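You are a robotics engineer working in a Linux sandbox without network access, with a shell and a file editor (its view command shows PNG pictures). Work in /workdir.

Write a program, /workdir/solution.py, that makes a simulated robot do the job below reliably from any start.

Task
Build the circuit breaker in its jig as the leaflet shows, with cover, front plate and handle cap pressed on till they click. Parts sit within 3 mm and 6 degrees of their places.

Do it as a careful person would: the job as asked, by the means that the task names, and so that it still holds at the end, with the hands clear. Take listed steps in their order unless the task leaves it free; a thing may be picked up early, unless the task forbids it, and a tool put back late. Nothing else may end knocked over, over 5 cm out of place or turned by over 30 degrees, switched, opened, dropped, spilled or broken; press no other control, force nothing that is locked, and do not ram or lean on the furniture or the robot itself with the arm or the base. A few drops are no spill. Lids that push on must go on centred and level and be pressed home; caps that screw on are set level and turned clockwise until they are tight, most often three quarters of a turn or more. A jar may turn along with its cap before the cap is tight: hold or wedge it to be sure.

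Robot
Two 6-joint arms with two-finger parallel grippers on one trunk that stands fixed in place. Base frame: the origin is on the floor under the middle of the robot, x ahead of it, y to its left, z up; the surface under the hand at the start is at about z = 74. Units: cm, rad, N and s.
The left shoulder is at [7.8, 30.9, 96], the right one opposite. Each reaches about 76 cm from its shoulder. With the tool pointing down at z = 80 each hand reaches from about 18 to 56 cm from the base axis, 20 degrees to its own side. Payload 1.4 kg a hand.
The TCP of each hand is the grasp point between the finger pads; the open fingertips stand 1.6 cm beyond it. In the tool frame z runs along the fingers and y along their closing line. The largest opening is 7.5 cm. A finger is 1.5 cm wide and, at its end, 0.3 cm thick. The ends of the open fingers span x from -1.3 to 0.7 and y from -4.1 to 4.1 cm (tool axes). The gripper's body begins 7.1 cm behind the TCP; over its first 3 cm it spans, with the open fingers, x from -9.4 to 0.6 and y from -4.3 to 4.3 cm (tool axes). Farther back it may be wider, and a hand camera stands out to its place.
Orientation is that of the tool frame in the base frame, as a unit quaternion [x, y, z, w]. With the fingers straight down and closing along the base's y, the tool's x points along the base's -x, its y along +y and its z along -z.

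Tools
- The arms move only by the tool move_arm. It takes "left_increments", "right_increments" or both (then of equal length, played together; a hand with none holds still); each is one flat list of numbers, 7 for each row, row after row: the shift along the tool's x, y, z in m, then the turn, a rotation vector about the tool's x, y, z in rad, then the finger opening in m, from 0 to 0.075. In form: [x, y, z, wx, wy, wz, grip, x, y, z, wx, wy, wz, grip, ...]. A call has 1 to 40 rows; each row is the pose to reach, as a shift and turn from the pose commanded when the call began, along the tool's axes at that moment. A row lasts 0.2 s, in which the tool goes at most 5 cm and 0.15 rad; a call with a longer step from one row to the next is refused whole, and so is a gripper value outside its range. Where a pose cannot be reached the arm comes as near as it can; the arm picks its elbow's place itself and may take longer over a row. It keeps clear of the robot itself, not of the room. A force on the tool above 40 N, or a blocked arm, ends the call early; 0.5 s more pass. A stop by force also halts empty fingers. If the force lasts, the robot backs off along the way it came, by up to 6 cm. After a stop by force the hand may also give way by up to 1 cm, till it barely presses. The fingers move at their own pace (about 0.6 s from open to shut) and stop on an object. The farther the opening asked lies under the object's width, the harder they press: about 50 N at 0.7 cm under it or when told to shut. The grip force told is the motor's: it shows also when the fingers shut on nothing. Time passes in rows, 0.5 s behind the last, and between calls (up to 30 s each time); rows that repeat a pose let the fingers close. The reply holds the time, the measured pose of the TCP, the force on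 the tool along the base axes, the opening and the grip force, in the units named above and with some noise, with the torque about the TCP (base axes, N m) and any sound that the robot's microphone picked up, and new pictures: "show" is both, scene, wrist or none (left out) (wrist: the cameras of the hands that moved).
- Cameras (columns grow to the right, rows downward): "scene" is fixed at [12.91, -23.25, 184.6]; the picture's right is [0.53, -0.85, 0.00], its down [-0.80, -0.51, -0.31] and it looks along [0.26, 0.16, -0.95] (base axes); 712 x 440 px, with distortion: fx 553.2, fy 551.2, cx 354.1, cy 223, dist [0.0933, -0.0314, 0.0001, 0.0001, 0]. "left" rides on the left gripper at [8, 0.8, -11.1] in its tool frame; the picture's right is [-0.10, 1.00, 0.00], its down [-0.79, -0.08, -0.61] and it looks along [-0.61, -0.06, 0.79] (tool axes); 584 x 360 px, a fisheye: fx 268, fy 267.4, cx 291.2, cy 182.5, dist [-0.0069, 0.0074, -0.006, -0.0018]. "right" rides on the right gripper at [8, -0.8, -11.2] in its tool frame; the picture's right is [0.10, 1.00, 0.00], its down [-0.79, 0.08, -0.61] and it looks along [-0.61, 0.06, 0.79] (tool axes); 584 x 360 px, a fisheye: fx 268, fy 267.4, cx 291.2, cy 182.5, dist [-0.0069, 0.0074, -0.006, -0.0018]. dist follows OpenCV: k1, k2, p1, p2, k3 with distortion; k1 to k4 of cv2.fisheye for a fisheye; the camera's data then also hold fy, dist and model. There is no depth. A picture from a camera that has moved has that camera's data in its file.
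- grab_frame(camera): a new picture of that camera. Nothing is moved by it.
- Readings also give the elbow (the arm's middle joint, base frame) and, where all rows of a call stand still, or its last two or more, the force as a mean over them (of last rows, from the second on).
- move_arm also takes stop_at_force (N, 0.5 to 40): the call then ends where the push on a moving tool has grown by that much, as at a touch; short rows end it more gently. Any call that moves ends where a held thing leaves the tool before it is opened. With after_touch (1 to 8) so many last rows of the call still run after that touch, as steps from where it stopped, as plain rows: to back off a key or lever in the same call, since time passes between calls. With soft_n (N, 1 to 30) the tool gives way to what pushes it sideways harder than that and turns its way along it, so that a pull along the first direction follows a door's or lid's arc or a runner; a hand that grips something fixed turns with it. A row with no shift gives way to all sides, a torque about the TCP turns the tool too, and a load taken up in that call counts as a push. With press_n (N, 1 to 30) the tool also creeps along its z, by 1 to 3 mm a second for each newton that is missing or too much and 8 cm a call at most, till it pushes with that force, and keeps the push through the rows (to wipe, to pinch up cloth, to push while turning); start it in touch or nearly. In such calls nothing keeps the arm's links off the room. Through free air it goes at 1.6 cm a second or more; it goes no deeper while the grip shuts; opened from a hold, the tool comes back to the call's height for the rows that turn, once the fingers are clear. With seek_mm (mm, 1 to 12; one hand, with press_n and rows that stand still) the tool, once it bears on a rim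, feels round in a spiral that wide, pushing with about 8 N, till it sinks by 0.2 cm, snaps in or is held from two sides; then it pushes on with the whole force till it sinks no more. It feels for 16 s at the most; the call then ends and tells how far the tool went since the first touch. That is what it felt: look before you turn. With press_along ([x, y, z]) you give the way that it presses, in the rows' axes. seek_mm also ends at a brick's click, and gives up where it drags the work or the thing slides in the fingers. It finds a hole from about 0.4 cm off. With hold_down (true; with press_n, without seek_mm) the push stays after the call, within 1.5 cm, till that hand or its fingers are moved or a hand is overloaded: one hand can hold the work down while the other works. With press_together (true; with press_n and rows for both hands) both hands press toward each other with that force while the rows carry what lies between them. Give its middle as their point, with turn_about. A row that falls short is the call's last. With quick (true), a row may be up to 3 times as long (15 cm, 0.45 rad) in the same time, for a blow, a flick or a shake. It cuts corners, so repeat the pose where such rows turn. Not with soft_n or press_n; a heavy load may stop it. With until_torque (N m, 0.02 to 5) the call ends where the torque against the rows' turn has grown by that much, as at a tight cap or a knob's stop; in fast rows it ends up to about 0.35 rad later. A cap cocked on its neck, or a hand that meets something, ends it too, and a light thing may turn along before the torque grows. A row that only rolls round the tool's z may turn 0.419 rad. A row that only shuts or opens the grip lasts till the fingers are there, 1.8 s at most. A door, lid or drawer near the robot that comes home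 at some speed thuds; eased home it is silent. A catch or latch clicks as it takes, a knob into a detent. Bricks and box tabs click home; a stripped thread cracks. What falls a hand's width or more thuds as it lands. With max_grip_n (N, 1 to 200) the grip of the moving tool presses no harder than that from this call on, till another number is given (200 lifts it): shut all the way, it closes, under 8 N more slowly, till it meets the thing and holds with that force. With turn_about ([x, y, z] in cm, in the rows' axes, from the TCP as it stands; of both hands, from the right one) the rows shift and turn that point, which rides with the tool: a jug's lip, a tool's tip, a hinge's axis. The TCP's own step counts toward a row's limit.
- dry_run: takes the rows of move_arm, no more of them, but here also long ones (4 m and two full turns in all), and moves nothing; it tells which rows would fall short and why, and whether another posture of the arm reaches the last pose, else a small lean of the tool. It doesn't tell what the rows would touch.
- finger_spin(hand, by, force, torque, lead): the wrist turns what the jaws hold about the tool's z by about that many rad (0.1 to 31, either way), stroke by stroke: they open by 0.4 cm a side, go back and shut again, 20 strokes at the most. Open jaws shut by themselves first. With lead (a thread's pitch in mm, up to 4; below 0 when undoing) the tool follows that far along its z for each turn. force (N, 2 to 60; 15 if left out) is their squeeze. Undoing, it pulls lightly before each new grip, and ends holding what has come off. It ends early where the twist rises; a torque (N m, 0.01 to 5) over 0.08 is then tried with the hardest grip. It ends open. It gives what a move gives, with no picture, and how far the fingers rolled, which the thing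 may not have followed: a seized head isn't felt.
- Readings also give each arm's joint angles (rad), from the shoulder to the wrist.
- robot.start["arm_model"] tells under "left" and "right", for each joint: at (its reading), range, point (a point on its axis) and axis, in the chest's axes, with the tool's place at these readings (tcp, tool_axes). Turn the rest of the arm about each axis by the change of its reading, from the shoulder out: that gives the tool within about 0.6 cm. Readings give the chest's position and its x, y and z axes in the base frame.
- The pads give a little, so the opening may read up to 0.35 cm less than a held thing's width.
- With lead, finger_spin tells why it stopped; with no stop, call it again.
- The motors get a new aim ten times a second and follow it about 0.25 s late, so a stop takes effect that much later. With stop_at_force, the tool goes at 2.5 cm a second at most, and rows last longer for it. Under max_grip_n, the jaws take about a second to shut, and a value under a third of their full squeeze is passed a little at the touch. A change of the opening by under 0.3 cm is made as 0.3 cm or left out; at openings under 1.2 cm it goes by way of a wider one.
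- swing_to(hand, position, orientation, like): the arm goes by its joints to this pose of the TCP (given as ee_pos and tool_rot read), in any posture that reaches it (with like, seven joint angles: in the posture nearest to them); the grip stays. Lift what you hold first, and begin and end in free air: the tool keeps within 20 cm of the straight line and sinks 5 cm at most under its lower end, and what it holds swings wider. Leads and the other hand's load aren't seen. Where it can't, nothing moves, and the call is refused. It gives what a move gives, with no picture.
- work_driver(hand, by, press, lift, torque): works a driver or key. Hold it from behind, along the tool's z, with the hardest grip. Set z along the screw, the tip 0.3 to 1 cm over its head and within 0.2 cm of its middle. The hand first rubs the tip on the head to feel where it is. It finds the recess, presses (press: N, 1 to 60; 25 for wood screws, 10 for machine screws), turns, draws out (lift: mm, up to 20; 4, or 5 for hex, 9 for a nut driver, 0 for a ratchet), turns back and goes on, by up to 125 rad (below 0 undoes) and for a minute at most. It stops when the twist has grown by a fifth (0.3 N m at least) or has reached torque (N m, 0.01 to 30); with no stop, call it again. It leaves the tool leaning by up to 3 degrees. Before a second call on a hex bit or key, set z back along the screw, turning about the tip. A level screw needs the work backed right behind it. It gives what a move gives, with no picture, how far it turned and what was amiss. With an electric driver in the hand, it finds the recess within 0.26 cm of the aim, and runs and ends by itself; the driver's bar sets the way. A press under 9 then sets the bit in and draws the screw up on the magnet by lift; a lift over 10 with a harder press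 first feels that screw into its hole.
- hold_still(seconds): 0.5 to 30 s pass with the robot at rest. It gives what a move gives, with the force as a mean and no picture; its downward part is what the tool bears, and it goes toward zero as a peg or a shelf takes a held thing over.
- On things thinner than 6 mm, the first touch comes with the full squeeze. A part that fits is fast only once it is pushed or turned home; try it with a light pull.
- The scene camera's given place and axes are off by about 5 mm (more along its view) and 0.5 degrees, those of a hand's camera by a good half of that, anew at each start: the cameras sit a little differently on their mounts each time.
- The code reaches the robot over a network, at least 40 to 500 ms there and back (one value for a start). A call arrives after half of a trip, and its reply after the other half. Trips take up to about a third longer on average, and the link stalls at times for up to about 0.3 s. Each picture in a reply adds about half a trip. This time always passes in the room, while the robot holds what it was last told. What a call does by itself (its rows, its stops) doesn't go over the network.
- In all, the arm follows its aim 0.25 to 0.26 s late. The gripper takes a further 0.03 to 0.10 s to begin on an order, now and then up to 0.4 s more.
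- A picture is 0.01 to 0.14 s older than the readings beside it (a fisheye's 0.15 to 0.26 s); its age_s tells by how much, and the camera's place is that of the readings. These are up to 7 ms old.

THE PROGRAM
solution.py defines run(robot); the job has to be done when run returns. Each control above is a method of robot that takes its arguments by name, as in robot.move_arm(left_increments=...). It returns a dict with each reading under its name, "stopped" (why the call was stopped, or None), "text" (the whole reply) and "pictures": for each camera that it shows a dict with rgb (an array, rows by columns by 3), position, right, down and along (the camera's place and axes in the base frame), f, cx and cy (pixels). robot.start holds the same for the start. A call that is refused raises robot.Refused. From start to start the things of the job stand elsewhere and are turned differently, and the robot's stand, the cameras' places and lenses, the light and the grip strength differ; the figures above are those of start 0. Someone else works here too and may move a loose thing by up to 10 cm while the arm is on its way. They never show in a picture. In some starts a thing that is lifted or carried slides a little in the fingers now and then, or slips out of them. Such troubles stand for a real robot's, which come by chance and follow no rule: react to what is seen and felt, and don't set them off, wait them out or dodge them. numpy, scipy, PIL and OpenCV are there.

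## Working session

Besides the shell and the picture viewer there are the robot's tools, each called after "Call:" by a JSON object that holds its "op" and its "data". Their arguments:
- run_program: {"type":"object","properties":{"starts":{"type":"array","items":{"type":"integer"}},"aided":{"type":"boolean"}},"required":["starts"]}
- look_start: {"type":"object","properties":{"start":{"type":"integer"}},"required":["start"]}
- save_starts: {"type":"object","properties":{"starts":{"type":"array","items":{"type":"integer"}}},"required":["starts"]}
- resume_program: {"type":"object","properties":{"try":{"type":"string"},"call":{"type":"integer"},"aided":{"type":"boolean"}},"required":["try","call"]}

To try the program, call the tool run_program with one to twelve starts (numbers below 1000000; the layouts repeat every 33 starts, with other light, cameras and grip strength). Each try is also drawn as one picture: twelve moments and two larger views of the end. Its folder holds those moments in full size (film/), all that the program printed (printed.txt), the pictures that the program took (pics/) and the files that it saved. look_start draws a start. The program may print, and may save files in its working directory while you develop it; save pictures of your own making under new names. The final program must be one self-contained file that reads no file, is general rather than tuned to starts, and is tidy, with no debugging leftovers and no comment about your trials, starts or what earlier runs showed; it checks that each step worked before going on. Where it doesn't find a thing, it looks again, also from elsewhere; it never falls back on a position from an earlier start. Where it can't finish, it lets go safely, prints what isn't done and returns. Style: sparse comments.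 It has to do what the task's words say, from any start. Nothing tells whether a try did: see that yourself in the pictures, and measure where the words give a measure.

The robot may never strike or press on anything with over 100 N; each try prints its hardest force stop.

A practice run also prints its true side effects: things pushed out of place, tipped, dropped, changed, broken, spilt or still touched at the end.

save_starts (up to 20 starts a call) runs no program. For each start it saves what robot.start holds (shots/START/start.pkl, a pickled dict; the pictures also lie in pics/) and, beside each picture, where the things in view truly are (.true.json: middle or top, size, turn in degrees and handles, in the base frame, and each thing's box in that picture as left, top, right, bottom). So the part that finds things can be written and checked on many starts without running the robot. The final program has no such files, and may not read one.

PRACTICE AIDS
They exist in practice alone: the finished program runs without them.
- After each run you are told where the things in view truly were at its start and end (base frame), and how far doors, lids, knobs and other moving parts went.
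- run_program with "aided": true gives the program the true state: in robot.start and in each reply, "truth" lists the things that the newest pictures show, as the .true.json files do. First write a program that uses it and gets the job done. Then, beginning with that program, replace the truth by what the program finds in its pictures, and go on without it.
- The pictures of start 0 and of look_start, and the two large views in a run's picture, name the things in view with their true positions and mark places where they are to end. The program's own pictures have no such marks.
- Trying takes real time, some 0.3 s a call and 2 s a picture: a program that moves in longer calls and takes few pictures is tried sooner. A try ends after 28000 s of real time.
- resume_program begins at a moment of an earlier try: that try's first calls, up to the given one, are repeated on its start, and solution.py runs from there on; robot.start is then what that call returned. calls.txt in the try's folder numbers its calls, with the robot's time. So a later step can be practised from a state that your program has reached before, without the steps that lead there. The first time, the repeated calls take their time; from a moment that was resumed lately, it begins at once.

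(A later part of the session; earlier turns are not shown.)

```bash
cd /workdir && cat src/e_chain.py src/f_arm.py
```

```text
# ---------------------------------------------------------------- arm kinematics

class Chain:
    """Closed-form kinematics of one arm; the methods take stacks of poses or of joint angles."""

    def __init__(self, start, side):
        model = start['arm_model'][side]
        joints = [0, 1, 3, 4, 5, 6]
        point = np.array(model['point'])[joints] + start['chest position']
        axis = np.array(model['axis'])[joints]
        tool = pose(np.array(model['tcp']) + start['chest position'],
                    Rotation.from_matrix(np.array(model['tool_axes']).T).as_matrix())
        wrist = point[5] + axis[5] * ((point[4] - point[5]) @ axis[5])
        self.base = np.r_[point[0, :2], point[1, 2]]
        self.shoulder = norm(point[1] - self.base)
        self.links = np.linalg.norm(np.diff(np.vstack([point[1:4], wrist]), axis=0), axis=1)
        self.wrist = apply(inv(tool), wrist)
        q = self.inverse(tool)
        sense = np.sign((self.axes(q) * axis).sum(1))[:, None]
        self.limits = q[:, None] + np.sort(sense * (np.array(model['range']) - np.array(model['at'])[:, None])[joints])

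    def inverse(self, t):
        x, z = t[..., :3, 0], t[..., :3, 2]
        w = t[..., :3, 3] + t[..., :3, :3] @ self.wrist - self.base
        swing = np.arctan2(w[..., 1], w[..., 0])
        out = np.stack([np.cos(swing), np.sin(swing), 0 * swing], -1)
        side = np.cross(EZ, out)
        dip = np.arctan2(-z[..., 2], (z * out).sum(-1))
        hinge = -np.sin(dip)[..., None] * out - np.cos(dip)[..., None] * EZ
        a, b, c = self.links
        r = np.hypot(w[..., 0], w[..., 1]) - self.shoulder - c * np.cos(dip)
        h = w[..., 2] + c * np.sin(dip)
        fold = (r * r + h * h - a * a - b * b) / (2 * a * b)
        elbow = np.arccos(np.clip(fold, -1, 1))
        lift = -np.arctan2(h, r) - np.arctan2(b * np.sin(elbow), a + b * np.cos(elbow))
        return np.stack([swing, lift, elbow, dip - lift - elbow, -np.arcsin(np.clip((z * side).sum(-1), -1, 1)),
                         np.arctan2((np.cross(hinge, x) * z).sum(-1), (hinge * x).sum(-1))], -1)

    def room(self, q):
        """The least angle left to a joint's end or to the stretched arm; below 0 out of reach."""
        return np.minimum(np.minimum(q - self.limits[:, 0], self.limits[:, 1] - q).min(-1), q[..., 2] - 0.3)

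    def within(self, q):
        return np.maximum(np.clip(q, self.limits[:, 0] + 0.01, self.limits[:, 1] - 0.01), (-9, -9, 0.12, -9, -9, -9))

    def joints(self, q):
        """Places of the shoulder, the elbow and the two wrist joints."""
        out = np.stack([np.cos(q[..., 0]), np.sin(q[..., 0]), 0 * q[..., 0]], -1)[..., None, :]
        dip = np.cumsum(q[..., 1:4], -1)[..., None]
        steps = self.links[:, None] * (np.cos(dip) * out - np.sin(dip) * EZ)
        return self.base + np.cumsum(np.concatenate([self.shoulder * out, steps], -2), -2)

    def axes(self, q):
        c, s, dip = np.cos(q[..., 0]), np.sin(q[..., 0]), q[..., 1:4].sum(-1)
        side = np.stack([-s, c, 0 * s], -1)
        link = np.stack([c * np.cos(dip), s * np.cos(dip), -np.sin(dip)], -1)
        z = link * np.cos(q[..., 4:5]) - side * np.sin(q[..., 4:5])
        return np.stack([0 * side + EZ, side, side, side, np.cross(side, link), z], -2)

    def forward(self, q):
        axes = self.axes(q)
        hinge, z = axes[..., 4, :], axes[..., 5, :]
        x = hinge * np.cos(q[..., 5:]) + np.cross(z, hinge) * np.sin(q[..., 5:])
        t = np.zeros(q.shape[:-1] + (4, 4))
        t[..., :3, :3] = np.stack([x, np.cross(z, x), z], -1)
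        t[..., :3, 3], t[..., 3, 3] = self.joints(q)[..., 3, :] - t[..., :3, :3] @ self.wrist, 1
        return t

    def loads(self, q):
        """How much the arm's own weight bears on each joint."""
        places, axes, hand = self.joints(q), self.axes(q), apply(self.forward(q), (-4, 0, -12))

        def lever(joint, point):
            return np.cross(axes[..., joint, :], point - places[..., joint - 1, :])[..., 2] / 40

        elbow, wrist = places[..., 1, :], places[..., 2, :]
        return np.stack([0 * q[..., 0], (lever(1, hand) + 0.8 * lever(1, wrist) + lever(1, elbow)) / 2,
                         lever(2, hand) + 0.5 * lever(2, wrist), lever(3, hand), lever(4, hand), 0 * q[..., 0]], -1)


# ---------------------------------------------------------------- an arm

SLIDING = np.array([5, 12, 4, 5, 5, 6]) / 1000  # how far a moving joint trails its command
DOWNWARD = np.array([-1, 1, 1, -1, -1, -1])  # the way that each joint turns at the end of a downward stroke
LEAD, RUN_UP = SLIDING * DOWNWARD, np.array([25, 25, 30, 40, 25, 25]) / 1000 * DOWNWARD
STIFFNESS = np.array([80, 80, 80, 10, 10, 10])  # N m a rad
OPEN, FIRM = 7.5, (20, 29, 36)


class Arm:
    """One arm. Its errors: joint offsets (6), sag (4), place of its base (6) and of its camera (6)."""

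    def __init__(self, robot, side):
        self.robot, self.side, self.chain = robot, side, Chain(robot.start, side)
        self.errors, self.trim, self.grip = np.zeros(22), np.zeros(3), OPEN
        self.held, self.latest, self.clicked = None, None, False
        self.note(robot.start)
        self.command = self.reading
        self.told_mount = self.mount = inv(self.reading) @ View(robot.start['pictures'][side]).told

    def note(self, reply):
        self.reading = pose(reply[self.side + '_ee_pos'], Rotation.from_quat(reply[self.side + '_tool_rot']).as_matrix())
        self.q, self.opening = self.chain.inverse(self.reading), reply[self.side + '_opening']
        self.force = np.array(reply[self.side + '_wrist_force'])

    def stand(self, errors):
        return pose(self.chain.base) @ twist(errors[10:16]) @ pose(-self.chain.base)

    def true(self, q, errors=None, loads=None):
        errors = self.errors if errors is None else errors
        loads = self.chain.loads(q) if loads is None else loads
        return self.stand(errors) @ self.chain.forward(q + errors[:6] + loads * np.r_[0, errors[6:10], 0])

    def aim(self, t):
        """The joint readings at which the tool truly is at t."""
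        q = bent = self.chain.inverse(inv(self.stand(self.errors)) @ t) - self.errors[:6]
        for _ in range(2):
            q = bent - self.chain.loads(q) * np.r_[0, self.errors[6:10], 0]
        return q

    def room(self, t):
        return self.chain.room(self.aim(t))

    @property
    def tool(self):
        return self.true(self.q)

    @property
    def eye(self):
        return twist(self.errors[16:]) @ self.mount

    def picture(self):
        view = View(self.robot.grab_frame(camera=self.side)['pictures'][self.side])
        view.arm, view.opening, view.held, view.beside = self, self.opening, self.held, []
        view.q = self.chain.inverse(view.told @ inv(self.told_mount))
        self.locate(view)
        self.latest = view
        return view

    def locate(self, view):
        view.tool = self.true(view.q)
        view.place = view.tool @ self.eye

    def play(self, path, grip=None):
        """Commands these joint angles, one a row. Gives whether all rows were run."""
        self.grip = self.grip if grip is None else float(np.clip(grip, 0, OPEN))
        path = np.vstack([self.chain.inverse(self.command), self.chain.within(path)])
        pieces = (self.lengths(path) / 4.3).astype(int) + 1
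        poses = self.chain.forward(np.vstack([np.linspace(a, b, n + 1)[1:] for a, b, n in zip(path, path[1:], pieces)]))
        for part in np.array_split(poses, (len(poses) + 39) // 40):
            rows = np.c_[untwist(inv(self.command) @ part), np.full(len(part), self.grip)] / (100, 100, 100, 1, 1, 1, 100)
            try:
                reply = self.robot.move_arm(**{self.side + '_increments': rows.ravel().tolist()})
            except self.robot.Refused as refusal:
                raise Trouble('a move was refused: %s' % refusal)
            self.note(reply)
            self.command, self.clicked = part[-1], self.clicked or any(s in str(reply.get('heard')) for s in ('snap', 'click'))
            if 'heard' in reply or reply['stopped']:
                say('   HEARD', reply.get('heard'), reply['stopped'])
            cut_short = reply['stopped'] or 'out of reach' in reply['text']
            if cut_short:
                self.command, self.trim = self.reading, np.zeros(3)
                break
        if self.held and (self.opening < self.held.width / 2 or 'left the tool' in str(reply['stopped'])):
            kind, self.held = self.held.kind, None
            raise Trouble('the %s slipped out of the fingers' % kind.name, self.tool[:3, 3])
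        return not cut_short

    def follow(self, path, speed, grip=None):
        """Runs along a path of joint readings, leading each joint by its friction."""
        lead, last, rows = np.zeros(6), self.q, []
        for q in self.timed(path, speed):
            moving = np.abs(q - last) > 0.0015
            lead, last = np.where(moving, np.sign(q - last) * SLIDING, lead), np.where(moving, q, last)
            rows.append(q + lead)
        self.play(np.array(rows + rows[-1:]), grip)

    def lengths(self, path):
        t = self.chain.forward(path)
        steps = untwist(inv(t[:-1]) @ t[1:])
        return np.maximum(np.linalg.norm(steps[:, :3], axis=1), np.linalg.norm(steps[:, 3:], axis=1) * 30)

    def timed(self, path, speed):
        """Rows along a finely given path, easing in and out; speed in cm a row."""
        along = np.r_[0, np.cumsum(self.lengths(path) + 1e-9)]
        count = int(along[-1] / speed) + 1
        pace = np.r_[0.3, 0.65, np.ones(count - 1), 0.65, 0.3] if count > 1 else np.ones(1)
        marks = np.cumsum(pace) / pace.sum() * along[-1]
        return np.stack([np.interp(marks, along, joint) for joint in path.T], 1)

    def line(self, a, b):
        shift, swing = b[:3, 3] - a[:3, 3], rotvec(b[:3, :3] @ a[:3, :3].T)
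        shares = np.linspace(0, 1, int(norm(shift) + 20 * norm(swing)) + 2)
        return self.aim(np.array([pose(a[:3, 3] + s * shift, rot(s * swing) @ a[:3, :3]) for s in shares]))

    def slide(self, t, speed=2.0):
        self.follow(self.line(self.tool, t), speed)

    def descent(self, t, length):
        return self.aim(np.array([shifted(t, EZ * h) for h in np.r_[np.linspace(length, 0, int(length / 0.4) + 2), 0]]))

    def stroke(self, t, length):
        """Comes down to a pose from that far above it, each joint from the same side every time."""
        down = self.descent(t, length)
        up = self.line(self.tool, shifted(self.tool, EZ * max(t[2, 3] + length - self.tool[2, 3], 0)))
        way = self.timed(np.vstack([up, np.linspace(up[-1], down[0] - RUN_UP, 20)]), 1.8)
        self.play(np.vstack([way, down[0] - np.outer((1, 0.65, 0.3), RUN_UP), down]) + LEAD)

    def lower(self, t, length):
        self.play(self.descent(t, length)[1:] + LEAD)

    def learn(self, across, down=0.0):
        """Takes shares of how far the last stroke has missed as an error in what is believed to be commanded."""
        meant = self.chain.forward(self.chain.inverse(self.command) - LEAD)
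        miss = np.clip(self.reading[:3, 3] - meant[:3, 3], (-1.2, -1.2, -0.45), 1.2)
        trim = np.clip(self.trim + miss * (across, across, down), -0.8, 0.8)
        self.command = shifted(self.command, trim - self.trim) @ pose(r=rot(untwist(inv(meant) @ self.reading)[3:] * down / 4))
        self.trim = trim
        return miss

    def rehearse(self, t):
        for _ in range(2):
            self.stroke(t, 1.2)
            miss = self.learn(0.7, 0.9)
            say('   rehearsed', miss)
            if norm(miss[:2]) < 0.35:
                break

    def press(self, point, forces):
        """Pushes straight down at a point, harder each time till it clicks: each joint's spring is loaded with its share."""
        q = self.q + self.errors[:6]
        pivots = np.vstack([self.chain.base, self.chain.joints(q)])[[0, 1, 2, 3, 4, 4]]
        levers = (self.chain.axes(q) * np.cross(apply(inv(self.stand(self.errors)), point) - pivots, -EZ)).sum(1) / 100
        start, load, gain = self.q + LEAD, 3, 1
        for force in forces:
            self.play(start + np.outer(np.r_[np.linspace(load, force * gain, 7), [force * gain] * 3], levers / STIFFNESS))
            say('   pressed', force, self.force, self.clicked)
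            if self.clicked:
                break
            load, gain = force * gain, np.clip(gain * force / max(norm(self.force), 1), 0.7, 1.3)
        self.relax()

    def relax(self):
        path = np.array([self.chain.inverse(self.command), self.q])
        self.play(np.linspace(*path, int(self.lengths(path)[0] / 2.5) + 2)[1:])

        for _ in range(3):
            if self.play(np.tile(self.chain.inverse(self.command), (2, 1)), opening):
                break

    def release(self, opening):
        """Opens the fingers, but does not leave them wedged between other things."""
        self.held, shut = None, self.opening
        self.set_grip(opening)
        if self.opening < self.grip - 0.2:
            say('   WEDGED', self.opening, self.grip)
            self.set_grip((self.opening + shut) / 2)
```

```bash
cd /workdir && cat src/d_view.py src/g_relief.py src/h_world.py
```

```text
# ---------------------------------------------------------------- pictures

class View:
    """A picture with the place of its camera (columns: right, down, along)."""

    def __init__(self, picture):
        self.focal = np.array([picture['f'], picture['fy']], float)
        self.middle = np.array([picture['cx'], picture['cy']], float)
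        self.dist, self.fisheye = np.array(picture['dist'], float), picture['model'] == 'fisheye'
        axes = np.array([picture['right'], picture['down'], picture['along']], float).T
        self.told = pose(picture['position'], Rotation.from_matrix(axes).as_matrix())
        self.place = self.told
        rgb = picture['rgb'].astype(np.float32)
        r, g, b = rgb[::3, ::3].reshape(-1, 3).T
        mat = (g > 1.2 * r) & (g > 1.05 * b) & (g > 50)
        gain = TONES[0, 0] / np.percentile(np.c_[r, g, b][mat], 60, axis=0) if mat.sum() > 200 else 1
        self.rgb = cv2.GaussianBlur((rgb * gain).astype(np.float32), (0, 0), 0.6)

    def bend(self, r):
        k = self.dist
        if self.fisheye:
            return r * (1 + r ** 2 * (k[0] + r ** 2 * (k[1] + r ** 2 * (k[2] + r ** 2 * k[3]))))
        r = np.tan(np.minimum(r, 0.95))
        return r * (1 + r ** 2 * (k[0] + r ** 2 * (k[1] + r ** 2 * k[4])))

    def lens(self, p):
        side = np.maximum(np.hypot(p[:, 0], p[:, 1]), 1e-9)
        angle = np.minimum(np.arctan2(side, p[:, 2]), 1.45)
        return p[:, :2] * (self.bend(angle) / side)[:, None] * self.focal + self.middle

    def pixels(self, points):
        return self.lens(apply(inv(self.place), np.reshape(points, (-1, 3))))

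    def rays(self, uv):
        d = (np.reshape(uv, (-1, 2)) - self.middle) / self.focal
        r = np.maximum(np.hypot(d[:, 0], d[:, 1]), 1e-9)
        angles = np.linspace(0, 1.45 if self.fisheye else 0.95, 600)
        a = np.interp(r, self.bend(angles), angles)
        return np.c_[d * (np.sin(a) / r)[:, None], np.cos(a)] @ self.place[:3, :3].T

    def inside(self, uv, margin=4):
        h, w = self.rgb.shape[:2]
        ok = (uv > margin).all(-1) & (uv[..., 0] < w - 1 - margin) & (uv[..., 1] < h - 1 - margin)
        return ok & (np.linalg.norm(uv - self.middle, axis=-1) < 282 - margin) if self.fisheye else ok

    def sample(self, uv, image=None):
        uv = uv.astype(np.float32)
        image = self.rgb if image is None else image
        return cv2.remap(image, uv[..., 0], uv[..., 1], cv2.INTER_LINEAR, borderMode=cv2.BORDER_REPLICATE)


class Outline:
    """The edges of one of the things that a view should show, and the change of colour across them."""

    def __init__(self, view, things, k):
        shape, t = things[k]
        self.view, eye = view, view.place[:3, 3]
        facing = np.r_[shape.planes[:, :3] @ apply(inv(t), eye) + shape.planes[:, 3] > 0, True]
        i = np.flatnonzero(facing[shape.sides].any(1))
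        points = apply(t, shape.marks[i])
        uv = view.pixels(points)
        along = (view.pixels(points + shape.tangents[i] @ t[:3, :3].T * 0.01) - uv) * 100
        length = np.linalg.norm(along, axis=1)
        far = np.linalg.norm(points - eye, axis=1)
        scale = view.focal[0] / far
        ok = view.inside(uv) & (length > 0.3 * scale)
        i, uv, far, length, along = i[ok], uv[ok], far[ok], length[ok], along[ok]
        across = along[:, ::-1] * (1, -1) / length[:, None]
        ok = cast(things, eye, view.rays(uv))[0] > far - 0.06
        i, uv, far, length, across = i[ok], uv[ok], far[ok], length[ok], across[ok]
        met = [cast(things, eye, view.rays(uv + across * s)) for s in (-1.3, 1.3, -3.5, 3.5)]
        change = tone(*met[1][1:3]) - tone(*met[0][1:3])
        contrast = np.linalg.norm(change, axis=1)
        shiny = np.isin(met[0][1], METALS) | np.isin(met[1][1], METALS) | (met[0][1] == met[1][1])
        shiny &= far < 16  # near the hand, its shadow and its mirror image may turn a contrast round
        ok = (contrast > 30) & ((met[0][3] == k) | (met[1][3] == k))
        for depth, paint, _, _ in met:
            ok &= (paint != FINGER) | (depth > far)
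        self.index, self.across, self.shiny = i[ok], across[ok], shiny[ok]
        self.marks, self.contrast = shape.marks[self.index], contrast[ok]
        self.change = change[ok] / contrast[ok, None]
        self.weight = np.minimum(length[ok] / 12, 1)

    def measure(self, t, reach):
        """Offsets of the seen edges in pixels, their weights, and how they vary with a twist of the thing."""
        view, n = self.view, self.across
        if not len(n):
            return np.zeros(0), np.zeros(0), np.zeros((0, 6))
        local = inv(view.place) @ t
        p = apply(local, self.marks)
        uv = view.lens(p)
        s = np.arange(-reach - 1.5, reach + 1.6, 0.5)
        line = uv[:, None] + n[:, None] * s[:, None]
        along = n[:, None, ::-1] * (1.2, -1.2)
        profile = (view.sample(line) + view.sample(line + along) + view.sample(line - along)) / 3
        slope = profile[:, 4:] - profile[:, :-4]
        match, strength = (slope * self.change[:, None]).sum(2), np.linalg.norm(slope, axis=2) + 1e-6
        match = np.maximum(match * np.clip(match / strength, 0, 1) ** 2, 0.7 * strength * self.shiny[:, None])
        mid, s = match[:, 1:-1], s[3:-3]
        peak = (mid >= match[:, :-2]) & (mid > match[:, 2:])
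        fit = np.minimum(mid / self.contrast[:, None], 0.55) * np.exp(-0.5 * (s / reach) ** 2) * peak
        j, each = fit.argmax(1), np.arange(len(n))
        a, b, c = match[each, j], match[each, j + 1], match[each, j + 2]
        offset = s[j] + 0.25 * (a - c) / np.minimum(a - 2 * b + c, -1e-6)
        found = (fit[each, j] > 0.08) & (b > 9)
        weight = found * self.weight * np.clip(b / 35, 0, 1) ** 2
        grad = np.stack([((view.lens(p + local[:3, k] * 0.01) - uv) * n).sum(1) * 100 for k in range(3)], 1)
        return np.where(found, offset, 0), weight, np.c_[grad, np.cross(self.marks, grad)]


class Fit:
    """Where the edges put things[k]; spread says how far it may be from where it is given, in the axes of frame."""

    def __init__(self, view, things, k, spread, reaches, frame=None, guess=None):
        things, (shape, prior) = list(things), things[k]
        frame = pose(prior[:3, 3]) if frame is None else frame
        stiff = adjoint(inv(frame) @ prior) / np.array(spread)[:, None]
        stiff, t = stiff.T @ stiff, prior if guess is None else guess
        for n, reach in enumerate(reaches):
            if n % 2 == 0:
                things[k] = shape, t
                outline = Outline(view, things, k)
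            offset, weight, slope = outline.measure(t, reach)
            step, away = np.zeros(6), untwist(inv(prior) @ t)
            for tolerance in (0.6, 0.6, 0.3, 0.3, 0.3, 0.3):
                w = weight / (1 + ((offset - slope @ step) / (reach * tolerance)) ** 2) ** 2 / (reach * 0.3) ** 2
                info = slope.T @ (w[:, None] * slope)
                step = np.linalg.solve(info + stiff, slope.T @ (w * offset) - stiff @ away)
            t = t @ twist(step)
        offset = offset - slope @ step
        self.place, self.info, self.pull = t, info, slope.T @ (w * offset)
        self.seen, self.focus = outline.weight.sum(), (w @ outline.marks + 1e-6 * shape.centre) / (w.sum() + 1e-6)
        self.score = ((np.abs(offset) < 1) * (weight > 0)) @ outline.weight / max(self.seen, 8)


def hues(rgb):
    r, g, b = np.moveaxis(np.maximum(rgb, 0) + 12, -1, 0)
    return np.stack([(r - g) / (r + g + b) * 0.7, (2 * b - r - g) / (r + g + b) * 0.4, np.log(r + g + b)], -1)


HUES = hues(TONES)


def misfit(seen, paint, side):
    hue = HUES[paint, side]
    strength = norm(hue[:2])
    u, v = hue[:2] / max(strength, 1e-6) if strength else (1, 0)
    white = np.array([(u, v, 0), (-v, u, 0), (0, 0, 1)]).T / (0.022 + 0.2 * strength, 0.022 + 0.06 * strength, 0.3)
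    return np.log1p(np.minimum((((seen - hue) @ white) ** 2).sum(-1), 30) / 2)


def search(view, shape, poses, reach, hidden=(), cells=22):
    """Slides the shape's likeness over the picture. Gives (share explained, pose) for each pose, best first."""
    eye, centre = view.place[:3, 3], apply(poses[0], shape.centre)
    far = norm(centre - eye)
    ahead = (centre - eye) / far
    right = np.cross(ahead, view.place[:3, 1])
    right /= norm(right)
    axes = np.array([right, np.cross(ahead, right), ahead])
    cell = max(shape.radius / cells, far / view.focal[0])
    half, slack = int(shape.radius / cell) + 4, int(reach / cell) + 1
    u, v = np.meshgrid(*[np.arange(-half - slack, half + slack + 1) * cell] * 2)
    rays = np.stack([u, v, np.full_like(u, far)], -1) @ axes
    rays /= np.linalg.norm(rays, axis=2, keepdims=True)
    uv = view.pixels(eye + rays).reshape(*u.shape, 2)
    seen = hues(view.sample(uv))
    valid = view.inside(uv) & (cast(hidden, eye, rays.reshape(-1, 3))[0] > far).reshape(u.shape)
    as_mat = np.minimum(misfit(seen, 0, 0), misfit(seen, 0, 1))
    other = np.minimum(as_mat, 1.6)
    gains, found, size, padded = {}, [], 2 * half + 1, [fft.next_fast_len(len(u), True)] * 2
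    middle = rays[slack:-slack, slack:-slack].reshape(-1, 3)
    for t in poses:
        _, paint, normal, which = cast([(shape, t)], eye, middle)
        code = np.where(which == 0, paint * 2 + (normal[:, 2] < 0.5), -2).reshape(size, size)
        body = (code >= 0).astype(np.uint8)
        code[cv2.dilate(body, np.ones((5, 5), np.uint8)) > body] = -1
        codes = np.unique(code[code > -2])
        for c in set(codes) - set(gains):
            gain = other - misfit(seen, c // 2, c % 2) if c >= 0 else 0.4 - other / 2
            gains[c] = fft.rfft2((gain * valid).astype(np.float32), padded)
        masks = fft.rfft2((code == codes[:, None, None]).astype(np.float32), padded).conj()
        total = fft.irfft2(sum(gains[c] * mask for c, mask in zip(codes, masks)), padded)[:2 * slack + 1, :2 * slack + 1]
        row, col = np.unravel_index(total.argmax(), total.shape)
        ray = rays[row + half, col + half]
        swing = pose(eye) @ pose(r=rot(np.cross(ahead, ray))) @ pose(-eye)
        found.append((total[row, col] / max(body.sum(), 1), swing @ t))
    return sorted(found, key=lambda f: -f[0])



# ---------------------------------------------------------------- free room

def lattice(x0, x1, y0, y1, z0, z1, step):
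    ticks = [np.linspace(a, b, int((b - a) / step + 0.9) + 1) for a, b in ((x0, x1), (y0, y1), (z0, z1))]
    points = np.array(list(itertools.product(*ticks)))
    return points[((points == (x0, y0, z0)) | (points == (x1, y1, z1))).any(1)]


FINGER_POINTS = np.array([(x, y, z) for z in np.r_[1.63:0:-0.2, -0.1:-1.5:-0.3, -2:-6.2:-0.7] for near, far, inner, outer in [finger_at(z)]
                          for x in np.linspace(far - 0.2, near, int((near - far) / 0.3) + 2) for y in (inner, outer)])
HAND_POINTS = np.vstack([lattice(-9.4, 0.8, -4.6, 4.6, -10, -7, 1.6), lattice(6.3, 9.7, -2.4, 2.4, -13.5, -10, 1.6),
                         lattice(0.8, 6.3, -1, 1, -12, -10.5, 1.6), lattice(-8.5, 0, -4.5, 4.5, -26, -12, 2.5)])
TRUNK = [v for _, v in [box('black', 0, 16.3, -43, 43, 0, 87)] + mirrored([peg('black', (6, 30, 0), 9, 101)])]


def finger_points(opening):
    half = FINGER_POINTS + np.multiply.outer(opening, EY / 2)[..., None, :]
    return np.concatenate([half, half * (1, -1, 1)], -2)


class Relief:
    """The height of whatever stands over each spot of the table, each thing widened by its margin."""

    CELL, CORNER, SIZE = 0.1, np.array([0.0, -90.0]), (1100, 1800)

    def __init__(self, things):
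        self.fine = np.full(self.SIZE, TABLE, np.float32)
        solids = [(v, 0) for v in TRUNK] + [(apply(place, v), margin) for shape, place, margin in things for v in shape.solids]
        for v, margin in sorted(solids, key=lambda s: s[0][:, 2].max()):
            hull = cv2.convexHull(((v[:, :2] - self.CORNER)[:, ::-1] * 16 / self.CELL).astype(np.int32))
            cv2.fillConvexPoly(self.fine, hull, float(v[:, 2].max()), shift=4)
            if margin >= self.CELL:
                cv2.polylines(self.fine, [hull], True, float(v[:, 2].max()), int(2 * margin / self.CELL), shift=4)
        self.wide = cv2.dilate(self.fine, np.ones((21, 21), np.uint8))

    def over(self, points, heights):
        cells = np.rint((points[..., :2] - self.CORNER) / self.CELL).astype(int)
        row, column = np.clip(cells[..., 0], 0, self.SIZE[0] - 1), np.clip(cells[..., 1], 0, self.SIZE[1] - 1)
        return (points[..., 2] - heights[row, column]).min(-1)

    def gap(self, tools, opening):
        """How far the hand could sink from each of these poses."""
        if tools.ndim > 2 and len(tools) > 100:
            return np.concatenate([self.gap(tools[k:k + 100], opening[k:k + 100] if np.ndim(opening) else opening)
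                                   for k in range(0, len(tools), 100)])
        return np.minimum(self.over(apply(tools, finger_points(opening)), self.fine),
                          self.over(apply(tools, HAND_POINTS), self.wide) - 0.6)

    def holding(self, tools, width):
        """The same for fingers that hold a part and have to let go of it."""
        return np.minimum(self.gap(tools, np.maximum(width - 0.2, 0)), self.gap(tools, width + 0.5))

    def air(self, arm, tools):
        """The same, with a wide berth and with what the hand holds."""
        points = [HAND_POINTS, finger_points(max(arm.opening, arm.grip))[::5]]
        if arm.held:
            points.append(apply(arm.held.place, arm.held.kind.shape.marks[::4]))
        return self.over(apply(tools, np.vstack(points)), self.wide)

    def headroom(self, arm, tool):
        """How far over a pose a stroke has to begin."""
        return max(0.5 - self.air(arm, np.array([tool, arm.true(arm.aim(tool) - RUN_UP * (1, 0, 0, 0, 1, 1))])).min(), 1.5)


def route(arm, goal, relief):
    """A path of joint readings to a pose: up, across and down; drawn in on the way where need be."""
    start, chain = arm.tool, arm.chain
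    for least, drawn_in, rise in itertools.product((-0.1, -9), (False, True), (0, 1.5, 3, 5, 7, 10, 13, 17)):
        level = max(start[2, 3], goal[2, 3]) + rise
        for low in (True, False):
            tops = [shifted(t, EZ * (rise if low else level - t[2, 3])) for t in (start, goal)]
            stops = [arm.aim(t) for t in tops]
            if drawn_in:
                stops[1:1] = [chain.inverse(shifted(turn(EZ, np.degrees(q[0])) @ shifted(DOWN, (28, 0, 0)),
                                                    (*chain.base[:2], 100))) for q in stops]
            across = np.vstack([np.linspace(a, b, int(np.abs(a - b).max() * 40) + 2) for a, b in zip(stops, stops[1:])])
            if chain.room(across).min() > least and relief.air(arm, arm.true(chain.within(across))).min() > 1.5:
                return chain.within(np.vstack([arm.line(start, tops[0]), across, arm.line(tops[1], goal)]))
    raise OutOfReach('no free way for the %s hand' % arm.side)


# ---------------------------------------------------------------- what stands where

ERRORS = np.r_[[0.05] * 6, [0.02] * 4, [1] * 3, [0.01] * 3, [0.04] * 3, [0.003] * 3]
STANDING = (0.3, 0.3, 0.12, 0.006, 0.006, 0.08)


@functools.lru_cache(40)
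def hand(opening, paint='finger'):
    return Shape(finger_solids(opening, paint) + PALM)


class Thing:
    """A thing on the table, or one whose place is given in a host (the jig or the rack); sure: of its way round."""

    def __init__(self, kind, local, host=None, sure=False):
        self.kind, self.local, self.host, self.sure = kind, local, host, sure or kind.twins is None

    @property
    def place(self):
        return self.host.place @ self.local if self.host else self.local

    @property
    def middle(self):
        return apply(self.place, self.kind.shape.centre)


class Sighting:
    """A thing's place as one picture gives it, with the weight that this has for the calibration."""

    def __init__(self, view, thing, fit):
        self.arm, self.q, self.thing, self.back = view.arm, view.q, thing, inv(fit.place) @ view.place
        blur = np.linalg.inv(fit.info + np.diag([1, 1, 1, 25, 25, 25]))
        self.pull = blur @ fit.pull
        tool = adjoint(inv(fit.place) @ view.tool) * np.r_[[0.05] * 3, [0.002] * 3]
        size = thing.kind.shape.radius
        depth = np.r_[self.back[:3, 3] * 0.03 / size, 0, 0, 0]
        own = np.diag(np.r_[[0.02] * 3, [0.03 / size] * 3] ** 2)
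        self.white = np.linalg.cholesky(np.linalg.inv(blur + tool @ tool.T + np.outer(depth, depth) + own)).T


def nudged(places, step):
    moved = shifted(places, (step[0], step[1], 0))
    moved[..., :3, :3] = rot(EZ * step[2]) @ places[..., :3, :3]
    return moved


class World:
    """The things on the table and the errors of the arms, both worked out from the hands' pictures."""

    def __init__(self, robot):
        self.arms = [Arm(robot, 'left'), Arm(robot, 'right')]
        self.things, self.sightings, self.doubts, self.inland = [], [], [], None

    def all(self, kind):
        return [t for t in self.things if t.kind is kind]

    @property
    def jig(self):
        return self.all(JIG)[0]

    def other(self, arm):
        return self.arms[arm is self.arms[0]]

    def nearest_arms(self, point):
        return sorted(self.arms, key=lambda arm: norm(point - arm.chain.base))

    def loose(self):
        return [t for t in self.things if t.kind in ORDER and not t.host]

    def occupant(self, kind, seat):
        middle = apply(self.jig.place @ seat, kind.shape.centre)
        return next((t for t in self.all(kind) if t.host is self.jig and norm(t.middle - middle) < 1), None)

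    def scene(self, view, skip=()):
        shapes = [(t.kind.shape, t.place) for t in self.things if t not in skip]
        shapes += [(t.kind.shape, view.tool @ t.place) for t in [view.held] if t and t not in skip]
        return shapes + view.beside + [(hand(round(view.opening, 1)), view.tool)]

    def relief(self, skip=()):
        return Relief([(STAND if t.kind is LEAFLET else t.kind.shape, t.place, 0.1 if t.kind is JIG or t.host else 0.3)
                       for t in self.things if t not in skip])

    def fit(self, view, thing, spread=STANDING, reaches=(4, 3, 2, 2), guess=None):
        shapes = [(thing.kind.shape, thing.place)] + self.scene(view, [thing])
        return Fit(view, shapes, 0, spread, reaches, guess=guess)

    def move(self, thing, place):
        """Gives a thing a new place; its sightings so far keep the old one."""
        old = Thing(thing.kind, thing.place)
        for sighting in self.sightings:
            if sighting.thing is thing:
                sighting.thing = old
        thing.local = inv(thing.host.place) @ place if thing.host else place

    def solve(self, rounds=2):
        things = list({id(s.thing): s.thing for s in self.sightings}.values())
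        size = 44 + 3 * len(things)
        stiff = np.r_[1 / ERRORS ** 2, 1 / ERRORS ** 2, np.full(size - 44, 0.01)]
        for _ in range(rounds):
            a, b = np.diag(stiff), -stiff * np.r_[self.arms[0].errors, self.arms[1].errors, np.zeros(size - 44)]
            for first, arm in zip((0, 22), self.arms):
                mine = [s for s in self.sightings if s.arm is arm]
                if not mine:
                    continue
                q, back, pull, white, places = map(np.array, zip(*[(s.q, s.back, s.pull, s.white, s.thing.place) for s in mine]))
                loads, columns = arm.chain.loads(q), 44 + 3 * np.array([things.index(s.thing) for s in mine])

                def misses(errors, at):
                    eyes = arm.true(q, errors, loads) @ twist(errors[16:]) @ arm.mount
                    return np.einsum('nij,nj->ni', white, untwist(back @ inv(eyes) @ at) - pull)

                miss, slope = misses(arm.errors, places), np.zeros((len(mine), 6, size))
                for i, step in enumerate(np.eye(22) * 1e-5):
                    slope[:, :, first + i] = (misses(arm.errors + step, places) - miss) * 1e5
                for i, step in enumerate(np.eye(3) * 1e-5):
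                    slope[np.arange(len(mine)), :, columns + i] = (misses(arm.errors, nudged(places, step)) - miss) * 1e5
                weight = (1 + (miss ** 2).sum(1) / 12) ** -0.5
                slope, miss = (slope * weight[:, None, None]).reshape(-1, size), (miss * weight[:, None]).ravel()
                a, b = a + slope.T @ slope, b - slope.T @ miss
            step = np.linalg.solve(a, b)
            for first, arm in zip((0, 22), self.arms):
                arm.errors = arm.errors + step[first:first + 22]
            for thing, move in zip(things, step[44:].reshape(-1, 3)):
                thing.local = nudged(thing.local, move)

    # ------------------------------------------------------------ moving about

    def travel(self, arm, goal, grip=None, speed=4.0):
        self.park(self.other(arm))
        self.drive(arm, goal, grip, speed)

    def drive(self, arm, goal, grip=None, speed=4.0):
        for _ in range(3):
            arm.follow(route(arm, goal, self.relief()), speed, grip)
            if norm(arm.tool[:3, 3] - goal[:3, 3]) < 2:
                return
            if norm(arm.force) < 7:
                arm.command, arm.trim = arm.reading, np.zeros(3)
        raise OutOfReach('the %s hand does not get where it should' % arm.side, goal[:3, 3])

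    def park(self, arm):
        outward = 60 * np.sign(arm.chain.base[1])
        if abs(np.degrees(arm.q[0]) - outward) > 10:
            self.drive(arm, shifted(turn(EZ, outward) @ shifted(DOWN, (30, 0, 0)), (*arm.chain.base[:2], 98)))

    def viewpoint(self, arm, target, far, roll=0, lean=0, bearing=0):
        """A pose from which the hand's camera has a clear sight of the target."""
        relief, (x, y, _) = self.relief(), target - arm.chain.base
        for back, more in itertools.product((0, 5, 10), (0, 10, -10, 20, -20, 30, 40)):
            t = turn(EZ, np.degrees(np.arctan2(y, x)) + bearing) @ turn(EY, -lean - more) @ DOWN @ turn(EZ, roll)
            t = shifted(t, target - apply(t, arm.mount[:3, 3] + (far + back) * np.array([-0.31, 0, 0.95])))
            if arm.room(t) > 0.1 and relief.air(arm, t) > 2.5:
                return t

    def look(self, arm, target, far, roll=0, lean=0, bearing=0):
        goal = self.viewpoint(arm, np.array(target, float), far, roll, lean, bearing)
        if goal is None:
            return []
        self.park(self.other(arm))
        with contextlib.suppress(OutOfReach):
            self.drive(arm, goal)
        return [arm.picture()]
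```

```bash
cd /workdir && cat src/i_find.py
```

```text
# ---------------------------------------------------------------- finding things

SURVEY = {'right': [(30, -48), (54, -46), (58, -20), (31, -18)], 'left': [(31, 10), (58, 10), (54, 36), (30, 36)]}


def grounded(view, shape, t, rest=np.eye(4)):
    """The place on the table, on the same line of sight."""
    eye, middle = view.place[:3, 3], apply(t, shape.centre)
    level = turn(EZ, heading(t @ inv(rest))) @ rest
    height = TABLE + apply(rest, shape.centre)[2]
    return shifted(level, eye + (middle - eye) * (height - eye[2]) / (middle[2] - eye[2]) - apply(level, shape.centre))


def find_mount(arm, views):
    """Corrects the camera's place on the hand from the outline of the fingers."""
    shifts = []
    for view in views:
        view.place = arm.told_mount
        fit = Fit(view, [(hand(round(view.opening, 1), 'black'), np.eye(4))], 0, np.r_[[0.3] * 3, [0.006] * 3],
                  (10, 8, 6, 4, 3, 2), pose(view.place[:3, 3]))
        shifts.append(untwist(fit.place))
    arm.mount = inv(twist(np.median(shifts, 0))) @ arm.told_mount


def sight_jig(world, view, near, reach):
    view.arm.locate(view)
    hidden = world.scene(view, world.things)
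    near = grounded(view, JIG.shape, search(view, JIG.shape, [near], reach, hidden)[0][1])
    near = search(view, JIG.shape, [shifted(near, EZ * z) @ turn(EZ, a) for a in (-8, 0, 8) for z in (-2, 0, 2)], 2, hidden)[0][1]
    fit = Fit(view, [(JIG.shape, near)] + hidden, 0, (2, 2, 2, 0.08, 0.08, 0.08), (8, 6, 4, 3, 2, 2))
    if fit.score > 0.6 and fit.seen > 300:
        if not world.all(JIG):
            world.things.append(Thing(JIG, grounded(view, JIG.shape, fit.place)))
        world.sightings.append(Sighting(view, world.jig, fit))
        world.solve(6)
        return True


def find_jig(world, views):
    found = []
    for view in views:
        view.arm.locate(view)
        for x, y in itertools.product((38, 54), (-28, -12, 4)):
            score, t = search(view, JIG.shape, [pose((x, y, TABLE))], 10, world.scene(view))[0]
            found.append((score, view, grounded(view, JIG.shape, t)))
    return any(sight_jig(world, view, t, 3) for _, view, t in sorted(found, key=lambda f: -f[0])[:4])


def survey(world):
    """Pictures of the whole table, and of the jig from several sides to learn the errors of the arms."""
    views = []
    for arm in world.arms[::-1]:
        mine = [v for x, y in SURVEY[arm.side] for v in world.look(arm, (x, y, TABLE), 31)]
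        find_mount(arm, mine)
        if not world.all(JIG) and not find_jig(world, mine):
            mine += [v for y in (-30, -10, 10) for v in world.look(arm, (46, y, TABLE), 36, 30)]
            if not find_jig(world, mine):
                raise Trouble('the jig is not to be seen')
        jig = world.jig
        for far, roll, lean in ((28, 0, 0), (24, 80, 0), (22, 0, 20), (24, -80, 0)):
            for view in world.look(arm, jig.middle, far, roll, lean):
                sight_jig(world, view, jig.place, 7)
                mine.append(view)
        views += mine
    return views


CELL = 0.25
GROUND = np.stack(np.meshgrid(np.arange(16, 90, CELL), np.arange(-76, 60, CELL), [TABLE], indexing='ij'), -1)[:, :, 0]


def clutter(world, views, height):
    """For each spot of the table, the share of the views in which something unknown shows there in place of the mat."""
    mat, other, points = np.zeros(GROUND.shape[:2]), np.zeros(GROUND.shape[:2]), GROUND + (0, 0, height)
    for view in views:
        view.arm.locate(view)
        eye, (h, w) = view.place[:3, 3], view.rgb.shape[:2]
        coarse = np.stack(np.meshgrid(np.arange(0, w, 3), np.arange(0, h, 3)), -1)
        known = (cast(world.scene(view), eye, view.rays(coarse))[3] >= 0).reshape(coarse.shape[:2])
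        known = cv2.dilate(known.astype(np.uint8), np.ones((3, 3), np.uint8))
        uv, far = view.pixels(points).reshape(*mat.shape, 2), np.linalg.norm(points - eye, axis=2)
        weight = (view.inside(uv) & (far < 52) & (view.sample(uv / 3, known) == 0)) * (30 / far) ** 4
        r, g, b = np.moveaxis(view.sample(uv) + 6, -1, 0)
        green = (g > 1.28 * r) & (g > 1.08 * b) & (g < 1.6 * b) & (g > 45)
        mat, other = mat + weight * green, other + weight * ~green
    return (other / (mat + other + 0.02)).astype(np.float32), (mat / (mat + other + 0.02)).astype(np.float32)


def find_leaflet(world, views):
    other, mat = clutter(world, views, 0.3)
    u, v = np.meshgrid(np.arange(-52, 53) * CELL, np.arange(-100, 101) * CELL, indexing='ij')
    found = []
    for angle in np.radians(np.arange(-24, 25, 1.0)):
        x, y = u * np.cos(angle) + v * np.sin(angle), np.abs(v * np.cos(angle) - u * np.sin(angle))
        mask = (np.abs(x) < 2) * (y < 21) * np.sign(x) + (x > 0) * (x < 2) * (np.abs(y - 21.3) < 2) * np.sign(21.3 - y) * 3
        match = cv2.matchTemplate(other - mat, mask.astype(np.float32), cv2.TM_CCORR) / np.abs(mask).sum()
        i, j = np.unravel_index(match.argmax(), match.shape)
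        found.append((match[i, j], pose(GROUND[i + 52, j + 100], rot(EZ * angle))))
    score, place = max(found, key=lambda f: f[0])
    if score > 0.45:
        world.things.append(Thing(LEAFLET, place))


def inland(mat):
    """How far each spot lies within the outline of the mat."""
    table = np.zeros(mat.shape, np.uint8)
    plain = cv2.erode((mat > 0.7).astype(np.uint8), np.ones((5, 5), np.uint8))
    pieces = cv2.findContours(plain, cv2.RETR_EXTERNAL, cv2.CHAIN_APPROX_SIMPLE)[0]
    if pieces:
        least = max(map(cv2.contourArea, pieces)) / 10
        cv2.fillConvexPoly(table, cv2.convexHull(np.vstack([p for p in pieces if cv2.contourArea(p) >= least])), 1)
    return cv2.distanceTransform(table, cv2.DIST_L2, 3) * CELL


def blobs(world, views, margin=0.7):
    """Spots on the mat where something stands that is not known yet."""
    other, mat = clutter(world, views, 0.5)
    within = inland(mat)
    other = np.maximum(other * (within > 1), 0.8 * clutter(world, views, 4)[0] * (within > 4))
    other *= np.min([np.linalg.norm((GROUND - arm.chain.base)[..., :2], axis=2) for arm in world.arms], 0) < 78
    for leaflet in world.all(LEAFLET):
        x, y, _ = np.moveaxis(apply(inv(leaflet.place), GROUND), -1, 0)
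        other *= (x < -margin) | (np.abs(y) > 22.3 + margin)
    smooth, wide, spots = cv2.GaussianBlur(other, (0, 0), 3), cv2.GaussianBlur(other, (0, 0), 8), []
    smooth += wide
    while len(spots) < 60 and smooth.max() > 0.45:
        i, j = np.unravel_index(smooth.argmax(), smooth.shape)
        spots.append(GROUND[i, j])
        cv2.circle(smooth, (int(j), int(i)), int(12 + 30 * max(wide[i, j] - 0.6, 0)), 0, -1)
    return spots


def clearest(world, views, point, radius, skip=()):
    probes = point + np.array([(0, 0, 0), (1, 0, 0), (-1, 0, 0), (0, 1, 0), (0, -1, 0)]) * radius * 0.7
    ranks = []
    for view in views:
        eye = view.place[:3, 3]
        far = np.linalg.norm(probes - eye, axis=1)
        clear = view.inside(view.pixels(probes)) & (far < 56)
        if clear.any():
            clear &= cast(world.scene(view, skip), eye, (probes - eye) / far[:, None])[0] > far - 0.5
        ranks.append(clear.mean() ** 2 * 20 / far[0] * (clear.mean() > 0.5))
    return [views[i] for i in np.argsort(ranks)[::-1] if ranks[i] > 0]


def shows(view, paint, point, radius):
    steps = np.linspace(-radius, radius, 41) * view.focal[0] / norm(point - view.place[:3, 3])
    seen = hues(view.sample(view.pixels(point) + np.stack(np.meshgrid(steps, steps), -1)))
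    return (np.minimum(misfit(seen, paint, 0), misfit(seen, paint, 1)) < 0.8).mean() * 4 * radius ** 2 > 0.5


def judge(world, thing, views, reach=0.7, skip=()):
    """How well the views agree with a thing, by colours and by edges, and each view's fit."""
    shape, scores, fits = thing.kind.shape, [], []
    for view in views:
        hidden = world.scene(view, [thing, *skip])
        likeness, guess = search(view, shape, [thing.place], reach, hidden)[0]
        fit = Fit(view, [(shape, thing.place)] + hidden, 0, (0.6, 0.6, 0.15, 0.008, 0.008, 0.15), (4, 3, 2, 2), guess=guess)
        scores.append(likeness + fit.score)
        fits.append(fit)
    return np.mean(scores), fits


def recognise(world, views, kind, spot, reach, rests, skip=()):
    """The best reading of what stands at a spot as a thing of this kind: (score, thing, sightings)."""
    shape, best, tried = kind.shape, (0, None, []), []
    views = clearest(world, views, spot + EZ * 1.5, shape.radius, skip)[:3]
    if not any(shows(view, kind.marker, spot + EZ * 1.5, shape.radius + reach / 2) for view in views):
        return best
    for view, rest in itertools.product(views[:2], rests):
        poses = [turn(EZ, a) @ rest for a in range(0, 360, 15)]
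        poses = [shifted(t, spot - apply(t, shape.centre) * (1, 1, 0)) for t in poses]
        found = search(view, shape, poses, reach, world.scene(view, skip))
        for likeness, t in found[:6]:
            t = grounded(view, shape, t, rest)
            if likeness > max(found[0][0] - 0.2, best[0] - 1.25, 0.1) and not any(alike(kind, t, u, 1.2, 0.4) for u in tried):
                tried.append(t)
                thing = Thing(kind, t)
                thing.local = grounded(view, shape, judge(world, thing, [view], 0.3, skip)[1][0].place, rest)
                score, fits = judge(world, thing, views, 1.0, skip)
                if score > best[0]:
                    best = score, thing, [Sighting(v, thing, f) for v, f in zip(views, fits) if f.score > 0.5]
        if not tried and rest is rests[-1]:
            break
    return best


def alike(kind, a, b, length, angle):
    steps = untwist(inv(a) @ b @ np.array(kind.turns))
    return ((np.linalg.norm(steps[:, :3], axis=1) < length) & (np.linalg.norm(steps[:, 3:], axis=1) < angle)).any()


def observe(world, view, things, farthest=36):
    """Adds what the view tells about these things to the calibration."""
    view.arm.locate(view)
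    for thing in things:
        if norm(thing.middle - view.place[:3, 3]) < farthest and view.inside(view.pixels(thing.middle))[0]:
            fit = world.fit(view, thing)
            if fit.score > 0.6 and fit.seen > 12:
                world.sightings.append(Sighting(view, thing, fit))


def footprint(thing):
    return cv2.convexHull(apply(thing.place, thing.kind.shape.points)[:, :2].astype(np.float32))


def overlap(a, b):
    return cv2.intersectConvexConvex(footprint(a), footprint(b))[0] > 0.25 * min(cv2.contourArea(footprint(t)) for t in (a, b))


def missing(world):
    held = [arm.held.kind for arm in world.arms if arm.held]
    return [k for k in [RACK] + ORDER if len(world.all(k)) + held.count(k) < k.count]


def detect(world, views, fallen=False):
    """Finds the things that are still missing in these views."""
    for least in (1.2, 1.0, 0.85):
        kinds = [k for k in missing(world) if k is not BARRIER or fallen]
        if not kinds:
            return
        found = []
        for spot, kind in itertools.product(blobs(world, views), kinds):
            rests = kind.rests if fallen or kind is CAP else kind.rests[:1]
            found.append(recognise(world, views, FULL_RACK if kind is RACK else kind, spot, 1.5 + kind.shape.radius * 0.4, rests))
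        for score, thing, sightings in sorted(found, key=lambda f: -f[0]):
            if thing and thing.kind is FULL_RACK:
                thing.kind = RACK
            if score > least and thing.kind in missing(world) and not any(
                    overlap(thing, t) for t in world.things if t.kind is not LEAFLET):
                world.things.append(thing)
                world.sightings += sightings
                if thing.kind is RACK:
                    slots = turn(EZ, 180 * (abs(heading(thing.place)) > 90))
                    world.things += [Thing(BARRIER, slots @ seat, thing) for seat in RACK.seats]
        world.solve(3)


def take_stock(world):
    views = survey(world)
    find_leaflet(world, views)
    detect(world, views)
    for _ in range(2):
        world.sightings = [s for s in world.sightings if s.thing.kind is JIG]
        for view in views:
            observe(world, view, [t for t in world.things if t.kind not in (JIG, LEAFLET) and not t.host])
        world.solve(3)
    world.inland = inland(clutter(world, views, 0)[1])
    return views
```

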